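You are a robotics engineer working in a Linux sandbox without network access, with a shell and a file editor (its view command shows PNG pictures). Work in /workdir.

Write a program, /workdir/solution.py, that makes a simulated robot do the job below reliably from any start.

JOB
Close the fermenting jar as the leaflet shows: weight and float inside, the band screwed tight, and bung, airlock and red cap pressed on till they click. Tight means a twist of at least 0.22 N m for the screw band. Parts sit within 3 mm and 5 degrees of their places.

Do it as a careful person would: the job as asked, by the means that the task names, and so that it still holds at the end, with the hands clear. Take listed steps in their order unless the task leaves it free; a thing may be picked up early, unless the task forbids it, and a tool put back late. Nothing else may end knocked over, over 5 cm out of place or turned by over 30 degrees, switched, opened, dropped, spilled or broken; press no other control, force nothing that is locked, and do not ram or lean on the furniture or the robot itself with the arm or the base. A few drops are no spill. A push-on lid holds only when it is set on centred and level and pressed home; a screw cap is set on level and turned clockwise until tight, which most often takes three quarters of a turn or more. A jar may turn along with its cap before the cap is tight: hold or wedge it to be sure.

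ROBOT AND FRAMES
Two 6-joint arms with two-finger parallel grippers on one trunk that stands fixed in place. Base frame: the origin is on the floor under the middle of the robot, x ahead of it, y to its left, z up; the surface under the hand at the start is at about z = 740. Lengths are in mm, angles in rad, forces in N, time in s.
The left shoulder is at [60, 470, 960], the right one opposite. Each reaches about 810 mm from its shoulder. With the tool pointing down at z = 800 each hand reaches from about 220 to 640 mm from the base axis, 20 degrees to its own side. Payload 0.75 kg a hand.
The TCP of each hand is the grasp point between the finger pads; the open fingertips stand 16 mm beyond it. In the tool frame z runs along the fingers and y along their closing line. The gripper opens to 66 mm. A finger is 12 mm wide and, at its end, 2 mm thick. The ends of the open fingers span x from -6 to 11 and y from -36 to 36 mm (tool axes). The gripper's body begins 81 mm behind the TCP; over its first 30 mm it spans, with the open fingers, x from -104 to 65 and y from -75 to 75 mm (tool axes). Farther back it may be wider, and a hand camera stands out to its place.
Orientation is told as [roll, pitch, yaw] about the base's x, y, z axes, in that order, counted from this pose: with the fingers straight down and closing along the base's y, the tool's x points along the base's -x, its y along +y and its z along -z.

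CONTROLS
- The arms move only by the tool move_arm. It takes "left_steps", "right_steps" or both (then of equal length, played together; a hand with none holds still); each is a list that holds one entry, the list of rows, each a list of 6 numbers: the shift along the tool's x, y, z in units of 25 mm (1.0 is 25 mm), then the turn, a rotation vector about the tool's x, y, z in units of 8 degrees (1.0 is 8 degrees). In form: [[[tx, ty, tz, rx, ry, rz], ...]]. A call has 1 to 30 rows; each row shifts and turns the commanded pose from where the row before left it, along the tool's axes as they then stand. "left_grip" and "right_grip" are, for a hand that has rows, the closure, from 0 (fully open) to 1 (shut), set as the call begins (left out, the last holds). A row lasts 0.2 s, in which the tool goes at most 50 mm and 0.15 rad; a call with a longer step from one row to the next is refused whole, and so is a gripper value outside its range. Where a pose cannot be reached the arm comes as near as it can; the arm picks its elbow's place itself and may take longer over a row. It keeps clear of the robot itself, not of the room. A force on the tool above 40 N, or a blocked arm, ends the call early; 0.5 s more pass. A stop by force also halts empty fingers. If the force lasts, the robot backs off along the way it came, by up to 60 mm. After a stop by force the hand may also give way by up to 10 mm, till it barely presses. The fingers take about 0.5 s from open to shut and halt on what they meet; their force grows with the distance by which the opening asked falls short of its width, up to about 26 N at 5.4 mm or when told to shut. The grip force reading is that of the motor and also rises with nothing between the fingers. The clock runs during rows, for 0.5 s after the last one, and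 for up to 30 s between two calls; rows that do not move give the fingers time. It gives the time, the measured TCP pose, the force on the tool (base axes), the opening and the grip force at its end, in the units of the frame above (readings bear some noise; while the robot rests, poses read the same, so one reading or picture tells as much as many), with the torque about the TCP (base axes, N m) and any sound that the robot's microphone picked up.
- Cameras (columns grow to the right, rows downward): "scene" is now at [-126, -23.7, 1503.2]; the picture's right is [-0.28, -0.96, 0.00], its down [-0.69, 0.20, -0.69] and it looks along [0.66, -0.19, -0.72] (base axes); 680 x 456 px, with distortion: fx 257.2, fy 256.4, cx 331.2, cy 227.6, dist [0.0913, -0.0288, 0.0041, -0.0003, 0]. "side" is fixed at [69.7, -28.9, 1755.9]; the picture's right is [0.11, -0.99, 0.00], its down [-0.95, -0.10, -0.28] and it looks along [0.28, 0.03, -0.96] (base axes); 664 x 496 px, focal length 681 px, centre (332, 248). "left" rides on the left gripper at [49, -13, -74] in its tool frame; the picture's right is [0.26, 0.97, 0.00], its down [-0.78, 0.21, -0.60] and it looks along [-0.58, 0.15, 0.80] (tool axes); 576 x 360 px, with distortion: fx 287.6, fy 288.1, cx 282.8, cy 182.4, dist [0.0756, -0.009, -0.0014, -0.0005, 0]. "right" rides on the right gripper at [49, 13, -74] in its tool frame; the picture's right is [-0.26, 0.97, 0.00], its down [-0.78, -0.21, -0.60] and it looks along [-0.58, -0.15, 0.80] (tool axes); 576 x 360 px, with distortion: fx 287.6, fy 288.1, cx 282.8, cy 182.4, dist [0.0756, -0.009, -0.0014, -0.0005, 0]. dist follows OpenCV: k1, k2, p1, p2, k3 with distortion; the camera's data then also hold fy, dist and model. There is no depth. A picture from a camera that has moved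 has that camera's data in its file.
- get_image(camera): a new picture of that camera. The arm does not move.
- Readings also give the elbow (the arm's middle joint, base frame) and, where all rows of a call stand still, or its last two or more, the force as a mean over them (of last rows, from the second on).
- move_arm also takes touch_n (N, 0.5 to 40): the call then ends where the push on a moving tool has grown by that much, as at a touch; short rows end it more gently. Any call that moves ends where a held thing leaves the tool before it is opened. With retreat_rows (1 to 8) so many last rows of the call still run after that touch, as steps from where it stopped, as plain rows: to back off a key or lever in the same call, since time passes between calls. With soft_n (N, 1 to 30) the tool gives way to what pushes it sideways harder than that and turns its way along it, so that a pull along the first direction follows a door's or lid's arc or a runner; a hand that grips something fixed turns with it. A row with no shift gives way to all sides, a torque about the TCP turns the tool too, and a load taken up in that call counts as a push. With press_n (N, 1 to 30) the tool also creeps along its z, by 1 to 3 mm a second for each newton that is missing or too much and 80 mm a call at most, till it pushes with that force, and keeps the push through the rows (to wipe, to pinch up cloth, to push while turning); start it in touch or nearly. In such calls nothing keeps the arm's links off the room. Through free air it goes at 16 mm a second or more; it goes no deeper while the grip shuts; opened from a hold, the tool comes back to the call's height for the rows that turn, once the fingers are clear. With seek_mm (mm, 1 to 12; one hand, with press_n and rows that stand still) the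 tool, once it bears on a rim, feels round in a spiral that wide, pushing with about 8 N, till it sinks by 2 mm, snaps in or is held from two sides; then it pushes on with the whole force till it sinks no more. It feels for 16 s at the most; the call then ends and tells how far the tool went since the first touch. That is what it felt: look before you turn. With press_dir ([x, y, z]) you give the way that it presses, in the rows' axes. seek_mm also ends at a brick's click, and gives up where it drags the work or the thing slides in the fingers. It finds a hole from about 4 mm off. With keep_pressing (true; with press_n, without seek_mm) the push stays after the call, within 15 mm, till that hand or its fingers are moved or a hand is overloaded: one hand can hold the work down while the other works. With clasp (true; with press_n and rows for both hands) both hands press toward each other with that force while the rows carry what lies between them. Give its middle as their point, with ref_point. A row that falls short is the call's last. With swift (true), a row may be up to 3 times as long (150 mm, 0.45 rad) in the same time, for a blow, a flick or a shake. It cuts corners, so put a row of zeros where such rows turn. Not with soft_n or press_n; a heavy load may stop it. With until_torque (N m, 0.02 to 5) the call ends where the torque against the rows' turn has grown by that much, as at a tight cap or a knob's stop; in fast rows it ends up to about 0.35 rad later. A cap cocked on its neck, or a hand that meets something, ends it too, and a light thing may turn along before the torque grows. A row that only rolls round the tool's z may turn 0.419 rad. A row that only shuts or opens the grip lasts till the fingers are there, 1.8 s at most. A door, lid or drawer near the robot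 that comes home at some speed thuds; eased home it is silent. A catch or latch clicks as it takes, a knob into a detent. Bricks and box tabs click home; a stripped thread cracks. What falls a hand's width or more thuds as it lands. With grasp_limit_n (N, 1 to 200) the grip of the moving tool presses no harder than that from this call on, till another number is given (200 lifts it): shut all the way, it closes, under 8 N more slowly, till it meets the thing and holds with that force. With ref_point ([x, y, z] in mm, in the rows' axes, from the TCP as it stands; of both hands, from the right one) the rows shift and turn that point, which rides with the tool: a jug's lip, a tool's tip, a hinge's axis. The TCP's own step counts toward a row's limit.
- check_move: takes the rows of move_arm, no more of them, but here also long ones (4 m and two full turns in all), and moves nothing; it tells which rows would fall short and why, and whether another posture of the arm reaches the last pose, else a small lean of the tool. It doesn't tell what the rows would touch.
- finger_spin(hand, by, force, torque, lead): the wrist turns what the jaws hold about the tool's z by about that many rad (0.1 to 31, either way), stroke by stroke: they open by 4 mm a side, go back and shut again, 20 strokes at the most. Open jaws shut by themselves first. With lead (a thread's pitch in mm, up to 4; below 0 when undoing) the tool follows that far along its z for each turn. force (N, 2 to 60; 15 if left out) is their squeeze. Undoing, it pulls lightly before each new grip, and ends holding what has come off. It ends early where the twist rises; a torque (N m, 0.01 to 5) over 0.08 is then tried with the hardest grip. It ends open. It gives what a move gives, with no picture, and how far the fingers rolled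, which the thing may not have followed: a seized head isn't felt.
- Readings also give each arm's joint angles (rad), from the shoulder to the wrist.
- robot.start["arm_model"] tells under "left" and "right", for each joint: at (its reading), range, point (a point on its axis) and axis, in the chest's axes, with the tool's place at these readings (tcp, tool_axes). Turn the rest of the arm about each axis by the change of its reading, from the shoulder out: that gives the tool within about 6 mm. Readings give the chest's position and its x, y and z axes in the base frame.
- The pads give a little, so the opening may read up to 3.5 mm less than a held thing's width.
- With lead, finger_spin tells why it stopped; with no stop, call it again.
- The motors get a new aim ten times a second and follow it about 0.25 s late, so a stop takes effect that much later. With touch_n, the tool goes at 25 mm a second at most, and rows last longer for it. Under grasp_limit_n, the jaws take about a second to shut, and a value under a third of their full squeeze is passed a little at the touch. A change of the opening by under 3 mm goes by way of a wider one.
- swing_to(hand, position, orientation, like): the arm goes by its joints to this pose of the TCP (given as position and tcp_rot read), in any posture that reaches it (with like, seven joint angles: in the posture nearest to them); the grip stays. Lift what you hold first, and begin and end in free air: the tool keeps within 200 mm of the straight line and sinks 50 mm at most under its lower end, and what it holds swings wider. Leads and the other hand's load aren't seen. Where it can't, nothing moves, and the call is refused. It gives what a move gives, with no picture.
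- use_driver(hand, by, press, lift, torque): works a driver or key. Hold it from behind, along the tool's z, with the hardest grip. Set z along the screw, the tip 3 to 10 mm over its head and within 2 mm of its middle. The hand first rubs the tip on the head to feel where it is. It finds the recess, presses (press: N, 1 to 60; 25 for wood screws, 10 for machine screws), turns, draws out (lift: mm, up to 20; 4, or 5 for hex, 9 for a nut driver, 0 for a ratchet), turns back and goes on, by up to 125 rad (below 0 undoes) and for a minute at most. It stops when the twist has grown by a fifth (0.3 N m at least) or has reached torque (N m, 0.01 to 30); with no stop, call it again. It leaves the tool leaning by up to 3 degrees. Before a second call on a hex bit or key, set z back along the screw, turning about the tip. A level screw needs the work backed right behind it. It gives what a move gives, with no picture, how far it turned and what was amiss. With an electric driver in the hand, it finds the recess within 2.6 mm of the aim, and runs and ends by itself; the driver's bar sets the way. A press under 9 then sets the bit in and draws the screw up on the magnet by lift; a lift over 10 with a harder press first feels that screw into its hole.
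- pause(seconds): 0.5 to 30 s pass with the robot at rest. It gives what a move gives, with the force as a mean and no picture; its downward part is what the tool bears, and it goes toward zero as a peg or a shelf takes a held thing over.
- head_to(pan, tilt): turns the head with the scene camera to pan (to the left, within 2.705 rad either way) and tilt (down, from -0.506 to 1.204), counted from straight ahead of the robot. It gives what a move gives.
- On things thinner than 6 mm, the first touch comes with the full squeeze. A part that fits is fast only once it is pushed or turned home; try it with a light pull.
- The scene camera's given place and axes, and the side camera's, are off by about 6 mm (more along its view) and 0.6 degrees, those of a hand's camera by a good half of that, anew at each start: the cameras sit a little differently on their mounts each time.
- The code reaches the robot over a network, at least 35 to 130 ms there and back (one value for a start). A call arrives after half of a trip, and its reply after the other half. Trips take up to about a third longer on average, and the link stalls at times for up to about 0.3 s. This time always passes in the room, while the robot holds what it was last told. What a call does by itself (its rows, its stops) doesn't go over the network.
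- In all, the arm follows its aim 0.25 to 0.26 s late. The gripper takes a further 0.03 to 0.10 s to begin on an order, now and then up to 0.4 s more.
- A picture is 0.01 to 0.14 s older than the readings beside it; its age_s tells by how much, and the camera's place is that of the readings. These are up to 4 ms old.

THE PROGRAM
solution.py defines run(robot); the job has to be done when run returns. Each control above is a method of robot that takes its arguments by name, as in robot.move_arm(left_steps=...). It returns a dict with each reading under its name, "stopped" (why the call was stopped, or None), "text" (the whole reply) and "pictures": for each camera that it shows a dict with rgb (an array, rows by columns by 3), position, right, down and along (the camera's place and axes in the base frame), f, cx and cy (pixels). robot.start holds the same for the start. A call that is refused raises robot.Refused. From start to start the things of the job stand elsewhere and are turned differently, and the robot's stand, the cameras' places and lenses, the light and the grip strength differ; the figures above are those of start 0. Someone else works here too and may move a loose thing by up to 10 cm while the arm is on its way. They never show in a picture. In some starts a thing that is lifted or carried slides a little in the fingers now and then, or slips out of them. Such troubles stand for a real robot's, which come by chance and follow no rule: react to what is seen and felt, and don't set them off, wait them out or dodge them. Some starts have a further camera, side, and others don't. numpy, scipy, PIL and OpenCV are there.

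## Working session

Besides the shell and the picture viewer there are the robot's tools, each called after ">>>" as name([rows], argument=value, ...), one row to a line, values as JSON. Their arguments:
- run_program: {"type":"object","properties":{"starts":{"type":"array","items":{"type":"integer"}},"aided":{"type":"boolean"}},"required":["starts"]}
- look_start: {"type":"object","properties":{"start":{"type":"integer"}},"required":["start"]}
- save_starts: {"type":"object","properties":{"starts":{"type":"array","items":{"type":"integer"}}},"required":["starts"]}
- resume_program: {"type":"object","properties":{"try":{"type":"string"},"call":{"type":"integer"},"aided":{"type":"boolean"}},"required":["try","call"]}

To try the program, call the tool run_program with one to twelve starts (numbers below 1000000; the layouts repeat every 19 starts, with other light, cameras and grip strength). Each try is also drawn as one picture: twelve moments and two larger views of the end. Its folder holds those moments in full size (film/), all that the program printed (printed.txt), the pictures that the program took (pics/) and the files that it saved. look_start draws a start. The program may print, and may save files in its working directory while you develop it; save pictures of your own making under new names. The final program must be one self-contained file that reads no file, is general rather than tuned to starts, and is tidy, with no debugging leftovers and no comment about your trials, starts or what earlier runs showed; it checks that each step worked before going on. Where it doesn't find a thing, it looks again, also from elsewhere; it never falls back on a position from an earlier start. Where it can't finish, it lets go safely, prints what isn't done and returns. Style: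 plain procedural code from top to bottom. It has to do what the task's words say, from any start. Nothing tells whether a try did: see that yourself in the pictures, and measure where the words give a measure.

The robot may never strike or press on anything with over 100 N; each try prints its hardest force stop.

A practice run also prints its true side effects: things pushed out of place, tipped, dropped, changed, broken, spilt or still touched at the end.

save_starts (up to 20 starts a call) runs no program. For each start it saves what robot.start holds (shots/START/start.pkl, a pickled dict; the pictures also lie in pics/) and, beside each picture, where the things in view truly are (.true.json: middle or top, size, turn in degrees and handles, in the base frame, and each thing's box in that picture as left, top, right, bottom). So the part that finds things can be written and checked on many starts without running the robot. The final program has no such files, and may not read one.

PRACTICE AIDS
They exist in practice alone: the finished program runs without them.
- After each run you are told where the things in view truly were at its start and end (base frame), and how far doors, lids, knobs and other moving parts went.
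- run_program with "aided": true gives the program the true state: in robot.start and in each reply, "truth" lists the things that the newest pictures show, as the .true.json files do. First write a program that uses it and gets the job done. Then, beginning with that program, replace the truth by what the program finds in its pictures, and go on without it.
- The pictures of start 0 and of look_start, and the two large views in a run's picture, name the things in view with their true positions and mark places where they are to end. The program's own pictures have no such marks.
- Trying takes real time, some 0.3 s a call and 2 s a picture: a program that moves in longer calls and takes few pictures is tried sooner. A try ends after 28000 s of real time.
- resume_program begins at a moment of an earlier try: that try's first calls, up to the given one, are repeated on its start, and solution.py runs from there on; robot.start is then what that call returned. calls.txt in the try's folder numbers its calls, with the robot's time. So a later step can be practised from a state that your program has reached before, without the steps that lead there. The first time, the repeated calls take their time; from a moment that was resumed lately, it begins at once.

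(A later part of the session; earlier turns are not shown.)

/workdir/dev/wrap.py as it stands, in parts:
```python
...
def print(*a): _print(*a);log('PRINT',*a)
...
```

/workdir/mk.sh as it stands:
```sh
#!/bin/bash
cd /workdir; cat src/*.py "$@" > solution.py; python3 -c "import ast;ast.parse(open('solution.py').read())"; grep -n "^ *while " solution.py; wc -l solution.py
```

View /workdir/v/a.png

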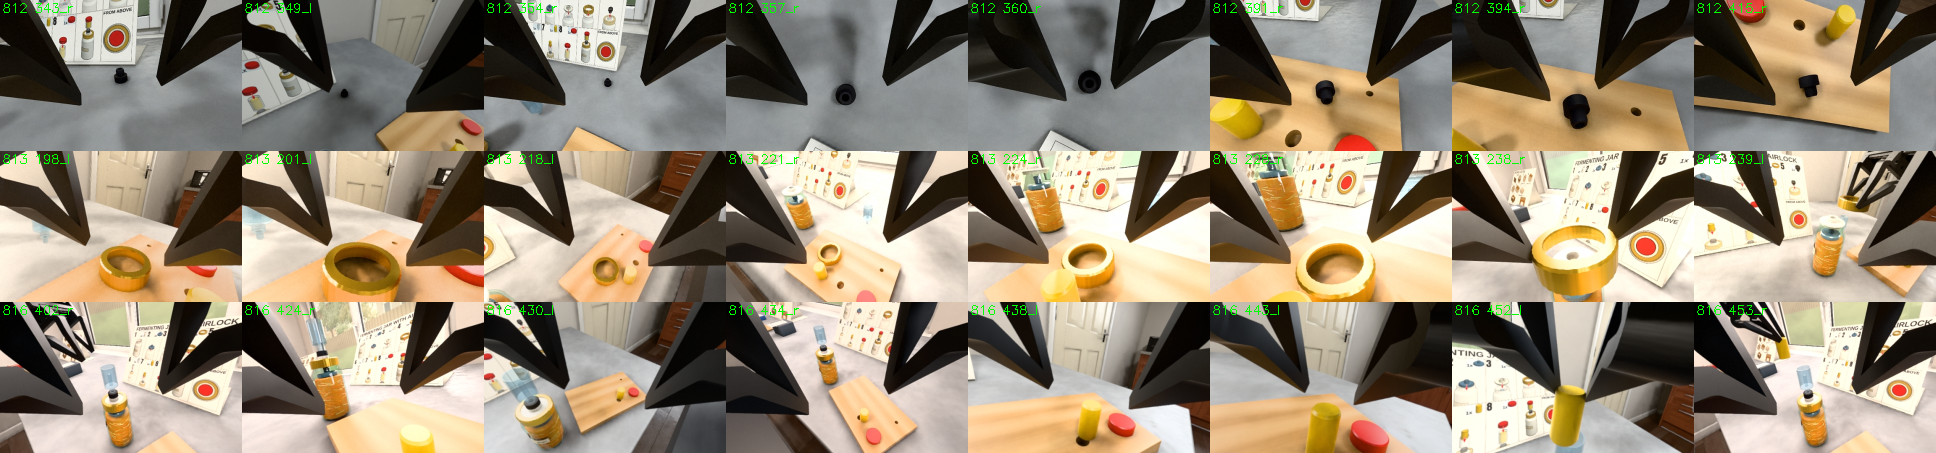

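```bash
cd /workdir && ./mk.sh dev/wrap.py >/dev/null && SETUP="
import traceback
def _patch(R,tb=traceback,n=[0]):
    m=R.move_arm
    def f(**k):
        r=m(**k);st=[x.name for x in tb.extract_stack()]
        if 'move_jar' in st and 'move' in st and any(held(h) for h in SIDE) and not n[0]: n[0]=1;r['stopped']='force'
        return r
    R.move_arm=f
_patch(link['robot'].r)
" timeout 100 python3 dev/dry.py 16; grep -E "best_place|PRINT|STOP|set_down|let_go|survey|take_stock" /tmp/dry/log.txt | head -12; ./mk.sh && cmp solution.py solution_065.py && echo final
```

```text
Trouble: the left arm was stopped on its way
16 ['calibration'] 19 35
Traceback (most recent call last):
  File "<string>", line 84, in run
  File "solution.py", line 1697, in run
    if (attempt == 0 or succeeds(take_stock)) and succeeds(carry_on):
                        ~~~~~~~~^^^^^^^^^^^^
  File "solution.py", line 1686, in succeeds
    action(*arguments)
    ~~~~~~^^^^^^^^^^^^
  File "<string>", line 47, in g
  File "solution.py", line 1657, in take_stock
    survey([])
    ~~~~~~^^^^
  File "<string>", line 47, in g
  File "solution.py", line 1160, in survey
    if part := find(views, name):
               ~~~~^^^^^^^^^^^^^
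  File "<string>", line 68, in find
  File "<string>", line 64, in _say
KeyError: 'match'

END 35 real 1

      best_place -> (([473.7  85.3] [420.  84.]) left 0.50) [0]
   STOPPED force
PRINT Trouble: the left arm was stopped on its way
16 #10 take_stock
16 #10 set_down left
20 #13 let_go left
28 #17 survey ()
    if (attempt == 0 or succeeds(take_stock)) and succeeds(carry_on):
  File "solution.py", line 1657, in take_stock
    survey([])
  File "solution.py", line 1160, in survey
1708 solution.py
final
```

>>> run_program(starts=[824,825,826,827,828,829,830,831,832,833,834,835])

```text
start 824: the program ran to its end; ended at 752 s after 475 calls; force stops 0; side effects: none; picture: runs/066_start824/film.png
truly, at the start (base frame, mm): fermenting jar middle [467.0, 196.0, 807.0], turned 45.0 degrees; pickling weight middle [331.0, 37.0, 771.0], turned -81.0 degrees; airlock lid middle [410.0, 49.0, 767.0], turned -81.0 degrees; airlock float middle [335.0, -23.0, 779.0], turned -81.0 degrees; screw band middle [418.0, -36.0, 767.0], turned -81.0 degrees; rubber bung middle [533.0, 23.0, 752.0], turned -142.0 degrees; airlock middle [560.0, -243.0, 778.0], turned 170.0 degrees; airlock cap middle [357.0, -134.0, 764.0], turned -81.0 degrees; airlock parts board middle [383.0, -41.0, 749.0], turned -81.0 degrees; fermenting jar leaflet middle [680.0, 204.0, 873.0], turned -85.0 degrees
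truly, at the end (base frame, mm): fermenting jar middle [335.0, 184.0, 807.0], turned -36.0 degrees; pickling weight middle [333.0, 184.0, 852.0], turned -141.0 degrees; airlock lid middle [335.0, 184.0, 878.0], turned -142.0 degrees; airlock float middle [335.0, 184.0, 937.0], turned -65.0 degrees; screw band middle [335.0, 184.0, 871.0], turned 106.0 degrees; rubber bung middle [335.0, 184.0, 887.0], turned -145.0 degrees; airlock middle [335.0, 184.0, 925.0], turned -146.0 degrees; airlock cap middle [334.0, 185.0, 962.0], turned -75.0 degrees
Trouble: the cap is not where it should be

start 825: the program ran to its end; ended at 628 s after 433 calls; force stops 0; side effects: none; picture: runs/066_start825/film.png
truly, at the start (base frame, mm): fermenting jar middle [403.0, 103.0, 807.0], turned 56.0 degrees; pickling weight middle [325.0, -20.0, 771.0], turned -91.0 degrees; airlock lid middle [404.0, -22.0, 767.0], turned -91.0 degrees; airlock float middle [318.0, -79.0, 779.0], turned -91.0 degrees; screw band middle [397.0, -106.0, 767.0], turned -91.0 degrees; rubber bung middle [508.0, -113.0, 752.0], turned -28.0 degrees; airlock middle [485.0, -299.0, 778.0], turned 49.0 degrees; airlock cap middle [320.0, -193.0, 764.0], turned -91.0 degrees; airlock parts board middle [362.0, -106.0, 749.0], turned -91.0 degrees; fermenting jar leaflet middle [711.0, 171.0, 873.0], turned -106.0 degrees
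truly, at the end (base frame, mm): fermenting jar middle [408.0, 107.0, 807.0], turned 42.0 degrees; pickling weight middle [408.0, 106.0, 852.0], turned -85.0 degrees; airlock lid middle [408.0, 107.0, 878.0], turned -101.0 degrees; airlock float middle [408.0, 106.0, 937.0], turned -73.0 degrees; screw band middle [408.0, 107.0, 871.0], turned 168.0 degrees; rubber bung middle [408.0, 107.0, 887.0], turned -8.0 degrees; airlock middle [408.0, 107.0, 925.0], turned 80.0 degrees; airlock cap middle [408.0, 106.0, 962.0], turned -79.0 degrees; shipping label middle [545.0, 720.0, 815.0], turned -90.0 degrees; airlock parts board middle [362.0, -106.0, 749.0], turned -91.0 degrees

start 826: the program ran to its end; ended at 629 s after 443 calls; force stops 0; side effects: none; picture: runs/066_start826/film.png
truly, at the start (base frame, mm): fermenting jar middle [357.0, 11.0, 807.0], turned -113.0 degrees; pickling weight middle [390.0, -125.0, 771.0], turned -90.0 degrees; airlock lid middle [470.0, -125.0, 767.0], turned -90.0 degrees; airlock float middle [385.0, -185.0, 779.0], turned -90.0 degrees; screw band middle [465.0, -210.0, 767.0], turned -90.0 degrees; rubber bung middle [390.0, -235.0, 758.0], turned -90.0 degrees; airlock middle [293.0, -260.0, 778.0], turned 119.0 degrees; airlock cap middle [390.0, -298.0, 764.0], turned -90.0 degrees; airlock parts board middle [430.0, -210.0, 749.0], turned -90.0 degrees; fermenting jar leaflet middle [752.0, 81.0, 873.0], turned -104.0 degrees
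truly, at the end (base frame, mm): fermenting jar middle [369.0, 39.0, 807.0], turned -123.0 degrees; pickling weight middle [369.0, 38.0, 852.0], turned -90.0 degrees; airlock lid middle [369.0, 39.0, 878.0], turned -83.0 degrees; airlock float middle [368.0, 39.0, 937.0], turned -72.0 degrees; screw band middle [369.0, 39.0, 871.0], turned -175.0 degrees; rubber bung middle [369.0, 39.0, 887.0], turned -65.0 degrees; airlock middle [369.0, 39.0, 925.0], turned 135.0 degrees; airlock cap middle [369.0, 39.0, 962.0], turned -58.0 degrees; airlock parts board middle [430.0, -210.0, 749.0], turned -90.0 degrees; shipping label middle [545.0, 670.0, 815.0], turned -90.0 degrees; label feeder middle [571.0, 670.0, 777.0], turned -90.0 degrees

start 827: the program ran to its end; ended at 651 s after 461 calls; force stops 0; side effects: none; picture: runs/066_start827/film.png
truly, at the start (base frame, mm): fermenting jar middle [479.0, 200.0, 807.0], turned -86.0 degrees; pickling weight middle [303.0, -17.0, 771.0], turned -88.0 degrees; airlock lid middle [383.0, -14.0, 767.0], turned -88.0 degrees; airlock float middle [300.0, -77.0, 779.0], turned -88.0 degrees; screw band middle [381.0, -100.0, 767.0], turned -88.0 degrees; rubber bung middle [512.0, -67.0, 752.0], turned -26.0 degrees; airlock middle [518.0, -174.0, 778.0], turned 176.0 degrees; airlock cap middle [309.0, -190.0, 764.0], turned -88.0 degrees; airlock parts board middle [346.0, -101.0, 749.0], turned -88.0 degrees; fermenting jar leaflet middle [698.0, 256.0, 873.0], turned -78.0 degrees
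truly, at the end (base frame, mm): fermenting jar middle [408.0, 99.0, 807.0], turned -132.0 degrees; pickling weight middle [409.0, 99.0, 852.0], turned -103.0 degrees; airlock lid middle [408.0, 99.0, 878.0], turned -116.0 degrees; airlock float middle [408.0, 98.0, 937.0], turned -69.0 degrees; screw band middle [408.0, 99.0, 871.0], turned 154.0 degrees; rubber bung middle [408.0, 99.0, 887.0], turned -9.0 degrees; airlock middle [408.0, 99.0, 925.0], turned -164.0 degrees; airlock cap middle [409.0, 99.0, 962.0], turned -77.0 degrees; shipping label middle [495.0, 770.0, 815.0], turned -90.0 degrees

start 828: the program ran to its end; ended at 633 s after 428 calls; force stops 0; side effects: none; picture: runs/066_start828/film.png
truly, at the start (base frame, mm): fermenting jar middle [396.0, 228.0, 807.0], turned -142.0 degrees; pickling weight middle [305.0, -115.0, 771.0], turned -80.0 degrees; airlock lid middle [384.0, -101.0, 767.0], turned -80.0 degrees; airlock float middle [311.0, -175.0, 779.0], turned -80.0 degrees; screw band middle [395.0, -185.0, 767.0], turned -80.0 degrees; rubber bung middle [292.0, -9.0, 752.0], turned -149.0 degrees; airlock middle [420.0, -2.0, 778.0], turned -173.0 degrees; airlock cap middle [337.0, -285.0, 764.0], turned -80.0 degrees; airlock parts board middle [360.0, -192.0, 749.0], turned -80.0 degrees; fermenting jar leaflet middle [620.0, 142.0, 873.0], turned -81.0 degrees
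truly, at the end (base frame, mm): fermenting jar middle [331.0, 93.0, 807.0], turned -170.0 degrees; pickling weight middle [331.0, 92.0, 852.0], turned -75.0 degrees; airlock lid middle [331.0, 92.0, 878.0], turned -74.0 degrees; airlock float middle [331.0, 93.0, 937.0], turned -65.0 degrees; screw band middle [331.0, 93.0, 871.0], turned -162.0 degrees; rubber bung middle [331.0, 92.0, 887.0], turned -147.0 degrees; airlock middle [331.0, 92.0, 925.0], turned -161.0 degrees; airlock cap middle [331.0, 93.0, 962.0], turned -49.0 degrees; airlock parts board middle [360.0, -192.0, 749.0], turned -80.0 degrees; shipping label middle [445.0, 720.0, 815.0], turned -90.0 degrees; label feeder middle [471.0, 720.0, 777.0], turned -90.0 degrees

start 829: the program ran to its end; ended at 1227 s after 495 calls; force stops 0; side effects: fj weight on the floor; fj weight was dropped, not set down; picture: runs/066_start829/film.png
truly, at the start (base frame, mm): fermenting jar middle [440.0, 88.0, 807.0], turned 105.0 degrees; pickling weight middle [306.0, -82.0, 771.0], turned -79.0 degrees; airlock lid middle [384.0, -66.0, 767.0], turned -79.0 degrees; airlock float middle [313.0, -142.0, 779.0], turned -79.0 degrees; screw band middle [396.0, -151.0, 767.0], turned -79.0 degrees; rubber bung middle [559.0, -95.0, 752.0], turned 96.0 degrees; airlock middle [569.0, -13.0, 778.0], turned -79.0 degrees; airlock cap middle [340.0, -252.0, 764.0], turned -79.0 degrees; airlock parts board middle [362.0, -158.0, 749.0], turned -79.0 degrees; fermenting jar leaflet middle [758.0, 72.0, 873.0], turned -73.0 degrees
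truly, at the end (base frame, mm): fermenting jar middle [398.0, 56.0, 807.0], turned 99.0 degrees; pickling weight middle [99.0, -464.0, 14.0], turned 10.0 degrees; airlock lid middle [384.0, -66.0, 767.0], turned -79.0 degrees; airlock float middle [313.0, -142.0, 779.0], turned -79.0 degrees; screw band middle [396.0, -151.0, 767.0], turned -79.0 degrees; rubber bung middle [559.0, -95.0, 752.0], turned 96.0 degrees; airlock middle [569.0, -13.0, 778.0], turned -79.0 degrees; airlock cap middle [340.0, -252.0, 764.0], turned -79.0 degrees; airlock parts board middle [362.0, -158.0, 749.0], turned -79.0 degrees; shipping label middle [545.0, 720.0, 815.0], turned -90.0 degrees
Trouble: the weight is not where it should be
Trouble: the weight is not where it should be
Trouble: not found: weight
Trouble: not found: weight
Trouble: not found: weight
Trouble: not found: weight
Trouble: not found: weight
Trouble: not found: weight
Not done: weight, lid, band, screwing, bung, airlock, float, cap

start 830: the program ran to its end; ended at 627 s after 431 calls; force stops 0; side effects: none; picture: runs/066_start830/film.png
truly, at the start (base frame, mm): fermenting jar middle [395.0, 173.0, 807.0], turned 71.0 degrees; pickling weight middle [332.0, -17.0, 771.0], turned -101.0 degrees; airlock lid middle [411.0, -32.0, 767.0], turned -101.0 degrees; airlock float middle [316.0, -76.0, 779.0], turned -101.0 degrees; screw band middle [390.0, -115.0, 767.0], turned -101.0 degrees; rubber bung middle [538.0, 152.0, 752.0], turned -97.0 degrees; airlock middle [564.0, -270.0, 778.0], turned -168.0 degrees; airlock cap middle [301.0, -188.0, 764.0], turned -101.0 degrees; airlock parts board middle [356.0, -108.0, 749.0], turned -101.0 degrees
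truly, at the end (base frame, mm): fermenting jar middle [331.0, 124.0, 807.0], turned 54.0 degrees; pickling weight middle [331.0, 123.0, 852.0], turned -102.0 degrees; airlock lid middle [332.0, 124.0, 878.0], turned -105.0 degrees; airlock float middle [331.0, 124.0, 937.0], turned -87.0 degrees; screw band middle [331.0, 124.0, 871.0], turned 176.0 degrees; rubber bung middle [332.0, 124.0, 887.0], turned -117.0 degrees; airlock middle [332.0, 124.0, 925.0], turned -123.0 degrees; airlock cap middle [332.0, 124.0, 962.0], turned -84.0 degrees; shipping label middle [545.0, 720.0, 815.0], turned -90.0 degrees; airlock parts board middle [356.0, -108.0, 749.0], turned -101.0 degrees

start 831: the program ran to its end; ended at 672 s after 465 calls; force stops 0; side effects: none; picture: runs/066_start831/film.png
truly, at the start (base frame, mm): fermenting jar middle [376.0, 96.0, 807.0], turned 91.0 degrees; pickling weight middle [335.0, -113.0, 771.0], turned -90.0 degrees; airlock lid middle [415.0, -114.0, 767.0], turned -90.0 degrees; airlock float middle [330.0, -173.0, 779.0], turned -90.0 degrees; screw band middle [410.0, -199.0, 767.0], turned -90.0 degrees; rubber bung middle [551.0, -110.0, 752.0], turned 107.0 degrees; airlock middle [455.0, 47.0, 778.0], turned -80.0 degrees; airlock cap middle [334.0, -286.0, 764.0], turned -90.0 degrees; airlock parts board middle [375.0, -199.0, 749.0], turned -90.0 degrees
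truly, at the end (base frame, mm): fermenting jar middle [331.0, 99.0, 807.0], turned 78.0 degrees; pickling weight middle [331.0, 98.0, 852.0], turned -88.0 degrees; airlock lid middle [332.0, 99.0, 878.0], turned -81.0 degrees; airlock float middle [331.0, 99.0, 937.0], turned -66.0 degrees; screw band middle [331.0, 99.0, 871.0], turned -169.0 degrees; rubber bung middle [332.0, 99.0, 887.0], turned 134.0 degrees; airlock middle [332.0, 99.0, 925.0], turned -69.0 degrees; airlock cap middle [332.0, 99.0, 962.0], turned -60.0 degrees; airlock parts board middle [375.0, -199.0, 749.0], turned -90.0 degrees; shipping label middle [545.0, 720.0, 815.0], turned -90.0 degrees
Trouble: the float is not where it should be

start 832: the program ran to its end; ended at 686 s after 487 calls; force stops 0; side effects: none; picture: runs/066_start832/film.png
truly, at the start (base frame, mm): fermenting jar middle [415.0, 114.0, 807.0], turned 130.0 degrees; pickling weight middle [288.0, -57.0, 771.0], turned -88.0 degrees; airlock lid middle [367.0, -54.0, 767.0], turned -88.0 degrees; airlock float middle [285.0, -117.0, 779.0], turned -88.0 degrees; screw band middle [366.0, -139.0, 767.0], turned -88.0 degrees; rubber bung middle [316.0, 175.0, 752.0], turned 69.0 degrees; airlock middle [523.0, -109.0, 778.0], turned -57.0 degrees; airlock cap middle [295.0, -230.0, 764.0], turned -88.0 degrees; airlock parts board middle [331.0, -140.0, 749.0], turned -88.0 degrees; fermenting jar leaflet middle [669.0, 217.0, 873.0], turned -96.0 degrees
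truly, at the end (base frame, mm): fermenting jar middle [402.0, 92.0, 807.0], turned 109.0 degrees; pickling weight middle [402.0, 90.0, 852.0], turned -86.0 degrees; airlock lid middle [402.0, 92.0, 878.0], turned -101.0 degrees; airlock float middle [401.0, 93.0, 937.0], turned -67.0 degrees; screw band middle [402.0, 92.0, 871.0], turned 173.0 degrees; rubber bung middle [402.0, 92.0, 887.0], turned 68.0 degrees; airlock middle [402.0, 92.0, 925.0], turned -35.0 degrees; airlock cap middle [401.0, 91.0, 962.0], turned -74.0 degrees; shipping label middle [495.0, 720.0, 815.0], turned -90.0 degrees; airlock parts board middle [331.0, -140.0, 749.0], turned -88.0 degrees; label feeder middle [521.0, 720.0, 777.0], turned -90.0 degrees

start 833: the program ran to its end; ended at 681 s after 452 calls; force stops 0; side effects: none; picture: runs/066_start833/film.png
truly, at the start (base frame, mm): fermenting jar middle [495.0, 36.0, 807.0], turned -127.0 degrees; pickling weight middle [290.0, -18.0, 771.0], turned -90.0 degrees; airlock lid middle [370.0, -18.0, 767.0], turned -90.0 degrees; airlock float middle [284.0, -78.0, 779.0], turned -90.0 degrees; screw band middle [364.0, -103.0, 767.0], turned -90.0 degrees; rubber bung middle [479.0, -71.0, 752.0], turned 22.0 degrees; airlock middle [360.0, -388.0, 778.0], turned -85.0 degrees; airlock cap middle [289.0, -191.0, 764.0], turned -90.0 degrees; airlock parts board middle [329.0, -103.0, 749.0], turned -90.0 degrees; fermenting jar leaflet middle [700.0, 206.0, 873.0], turned -77.0 degrees
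truly, at the end (base frame, mm): fermenting jar middle [277.0, 77.0, 807.0], turned -153.0 degrees; pickling weight middle [277.0, 77.0, 852.0], turned -94.0 degrees; airlock lid middle [277.0, 77.0, 878.0], turned -85.0 degrees; airlock float middle [277.0, 76.0, 937.0], turned -82.0 degrees; screw band middle [277.0, 77.0, 871.0], turned 162.0 degrees; rubber bung middle [277.0, 77.0, 887.0], turned 47.0 degrees; airlock middle [277.0, 77.0, 925.0], turned -27.0 degrees; airlock cap middle [277.0, 77.0, 962.0], turned -72.0 degrees; shipping label middle [495.0, 720.0, 815.0], turned -90.0 degrees; airlock parts board middle [329.0, -103.0, 749.0], turned -90.0 degrees; label feeder middle [521.0, 720.0, 777.0], turned -90.0 degrees

start 834: the program ran to its end; ended at 758 s after 511 calls; force stops 0; side effects: none; picture: runs/066_start834/film.png
truly, at the start (base frame, mm): fermenting jar middle [408.0, 171.0, 807.0], turned -108.0 degrees; pickling weight middle [360.0, -33.0, 771.0], turned -101.0 degrees; airlock lid middle [438.0, -48.0, 767.0], turned -101.0 degrees; airlock float middle [344.0, -91.0, 779.0], turned -101.0 degrees; screw band middle [418.0, -131.0, 767.0], turned -101.0 degrees; rubber bung middle [439.0, 58.0, 752.0], turned -165.0 degrees; airlock middle [385.0, 45.0, 778.0], turned -65.0 degrees; airlock cap middle [328.0, -203.0, 764.0], turned -101.0 degrees; airlock parts board middle [383.0, -124.0, 749.0], turned -101.0 degrees; fermenting jar leaflet middle [657.0, 163.0, 873.0], turned -92.0 degrees
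truly, at the end (base frame, mm): fermenting jar middle [495.0, 156.0, 807.0], turned -104.0 degrees; pickling weight middle [496.0, 155.0, 852.0], turned -85.0 degrees; airlock lid middle [495.0, 156.0, 878.0], turned -89.0 degrees; airlock float middle [495.0, 155.0, 937.0], turned -75.0 degrees; screw band middle [495.0, 156.0, 871.0], turned -179.0 degrees; rubber bung middle [495.0, 156.0, 887.0], turned -57.0 degrees; airlock middle [495.0, 156.0, 925.0], turned -50.0 degrees; airlock cap middle [495.0, 156.0, 962.0], turned -69.0 degrees; airlock parts board middle [383.0, -124.0, 749.0], turned -101.0 degrees
Trouble: the jar is not where it should be

start 835: the program ran to its end; ended at 679 s after 480 calls; force stops 0; side effects: none; picture: runs/066_start835/film.png
truly, at the start (base frame, mm): fermenting jar middle [534.0, 166.0, 807.0], turned -126.0 degrees; pickling weight middle [386.0, -43.0, 771.0], turned -110.0 degrees; airlock lid middle [461.0, -70.0, 767.0], turned -110.0 degrees; airlock float middle [361.0, -98.0, 779.0], turned -110.0 degrees; screw band middle [428.0, -149.0, 767.0], turned -110.0 degrees; rubber bung middle [390.0, 125.0, 752.0], turned 153.0 degrees; airlock middle [570.0, -42.0, 778.0], turned 43.0 degrees; airlock cap middle [327.0, -206.0, 764.0], turned -110.0 degrees; airlock parts board middle [395.0, -137.0, 749.0], turned -110.0 degrees; fermenting jar leaflet middle [760.0, 84.0, 873.0], turned -91.0 degrees
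truly, at the end (base frame, mm): fermenting jar middle [412.0, 60.0, 807.0], turned -160.0 degrees; pickling weight middle [412.0, 59.0, 852.0], turned -122.0 degrees; airlock lid middle [412.0, 60.0, 878.0], turned -116.0 degrees; airlock float middle [412.0, 60.0, 937.0], turned -105.0 degrees; screw band middle [412.0, 60.0, 871.0], turned 140.0 degrees; rubber bung middle [412.0, 60.0, 887.0], turned 156.0 degrees; airlock middle [412.0, 60.0, 925.0], turned 61.0 degrees; airlock cap middle [412.0, 60.0, 962.0], turned -98.0 degrees; airlock parts board middle [395.0, -137.0, 749.0], turned -110.0 degrees; shipping label middle [545.0, 720.0, 815.0], turned -90.0 degrees
```

```bash
cd /workdir && python3 - <<'E'
import cv2,glob,os,numpy as np
def sheet(s,a,b,cols=5,sc=.62):
    fs=[f for f in sorted(glob.glob(f'runs/066_start{s}/pics/*.png')) if not os.path.basename(f).startswith('000') and 'scene' not in f][a:b]
    ims=[]
    for f in fs:
        i=cv2.resize(cv2.imread(f)[::-1,::-1],None,fx=sc,fy=sc,interpolation=cv2.INTER_AREA);cv2.putText(i,f'{s} '+os.path.basename(f)[:5],(2,12),0,.42,(0,255,0),1);ims.append(i)
    ims+=[0*ims[0]]*(-len(ims)%cols)
    return np.vstack([np.hstack(ims[k:k+cols]) for k in range(0,len(ims),cols)])
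cv2.imwrite('v/a.png',np.vstack([sheet(829,12,27),sheet(834,12,17)]))
L=[l.split() for l in open('runs/066_start829/calls.txt')]
print(' '.join(f"{l[0]}:{l[-1][:2]}{float(l[1])-float(p[1]):.1f}" for p,l in zip(L[29:110],L[30:111])))
for s in (824,831): print(s,' '.join(os.path.basename(f)[:5].replace('_','') for f in sorted(glob.glob(f'runs/066_start{s}/pics/*.png'))[-26:]))
E
```

```text
31:mo18.3 32:ge0.1 33:mo2.0 34:mo1.2 35:mo1.3 36:mo1.2 37:mo1.2 38:mo1.4 39:mo1.4 40:mo1.2 41:mo1.8 42:mo1.5 43:mo1.6 44:mo1.8 45:mo1.4 46:mo1.2 47:mo1.2 48:mo1.2 49:mo1.6 50:mo1.4 51:mo1.4 52:mo1.6 53:mo2.4 54:mo1.8 55:ge0.1 56:mo1.7 57:mo1.5 58:ge0.0 59:mo1.3 60:mo1.2 61:mo1.2 62:mo1.4 63:mo1.2 64:mo1.2 65:mo1.8 66:mo1.4 67:mo2.3 68:sw0.8 69:mo2.4 70:mo4.8 71:mo4.2 72:ge0.1 73:mo4.0 74:mo3.3 75:ge0.1 76:mo4.9 77:mo3.8 78:mo2.0 79:ge0.1 80:mo1.7 81:mo1.2 82:ge0.1 83:mo1.3 84:mo1.2 85:mo1.2 86:mo1.2 87:mo1.2 88:mo1.4 89:mo1.4 90:mo1.2 91:mo1.8 92:mo1.4 93:mo2.2 94:mo0.8 95:sw0.8 96:mo2.9 97:mo4.8 98:mo4.2 99:ge0.1 100:mo4.3 101:mo3.2 102:ge0.1 103:mo3.4 104:mo4.2 105:ge0.1 106:mo4.3 107:mo3.4 108:ge0.1 109:mo3.6 110:mo3.6 111:ge0.1
824 393l 410r 411l 415l 416r 435l 438l 447l 448r 451l 452r 463l 464r 468l 472l 475r 479l 482l 490l 491r 497l 498r 509l 510r 512l 513r
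831 363l 374r 375l 380l 381r 406r 413l 416r 422r 426r 435r 436l 442r 443l 458r 459l 464r 467r 475r 476l 481r 482l 496r 497l 500l 501r
```

View /workdir/v/a.png

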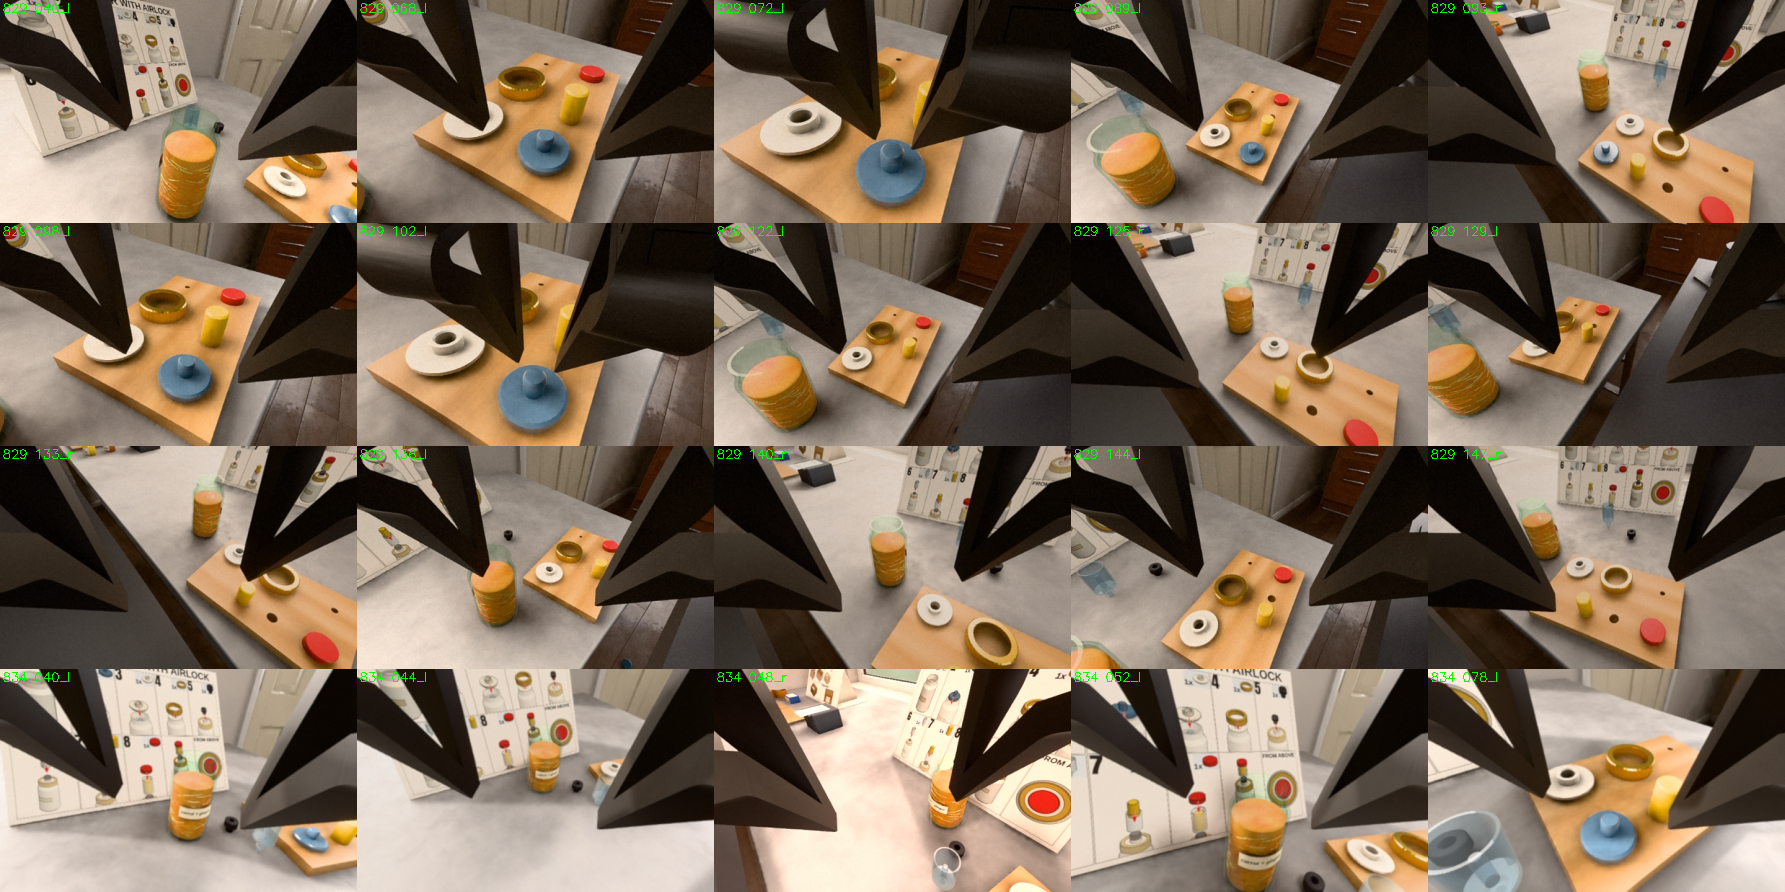

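```bash
cd /workdir && cmp solution.py runs/066_start835/solution.py && cmp solution.py runs/065_start812/solution.py && echo "delivered file = tested file"; grep -n -i -E "truth|open\(|pickle|debug|probe|imwrite|trial" solution.py; grep -n "print(" solution.py; python3 - <<'E'
import cv2,glob,os,numpy as np
def sheet(s,ns,sc=.55):
    ims=[]
    for n in ns:
        f=glob.glob(f'runs/066_start{s}/pics/{n:03d}_*.png')[0]
        i=cv2.resize(cv2.imread(f)[::-1,::-1],None,fx=sc,fy=sc,interpolation=cv2.INTER_AREA);cv2.putText(i,f'{s} '+os.path.basename(f)[:5],(2,12),0,.42,(0,255,0),1);ims.append(i)
    return np.hstack(ims)
cv2.imwrite('v/a.png',np.vstack([sheet(824,(435,468,472,475,479)),sheet(831,(406,413,416,422,426))]))
L=[l.split() for l in open('runs/065_start813/calls.txt')];g=[i for i,l in enumerate(L) if l[-1]=='get_image']
k=[os.path.basename(f)[:3] for f in sorted(glob.glob('runs/065_start813/pics/*.png')) if '/000' not in f].index('201')
print(' '.join('%s%.1f'%(L[i][-1][:2],float(L[i][1])-float(L[i-1][1])) for i in range(g[k]+1,g[k+1])))
E
```

```text
delivered file = tested file
1688:        print(f"Trouble: {trouble}")
1702:            print(f"Not done: {', '.join(left) or 'pressing the parts on till they click'}")
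mo1.3 mo1.2 mo1.3 mo1.2 mo1.3 mo1.4 mo1.5 mo1.2 mo2.1 mo2.0 mo1.5 mo2.2 mo5.5 mo4.4
```

View /workdir/v/a.png

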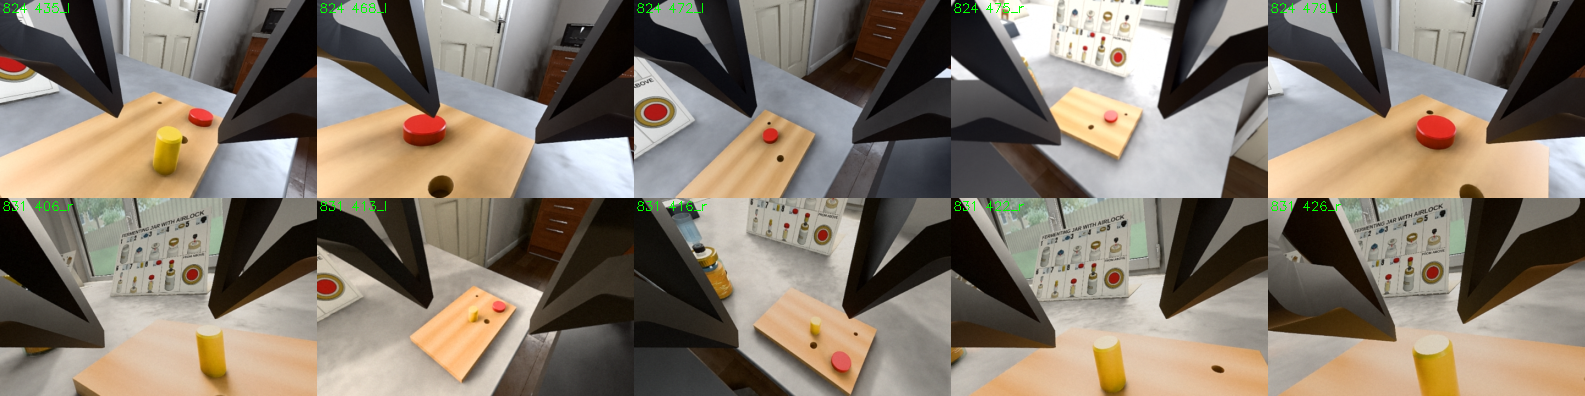

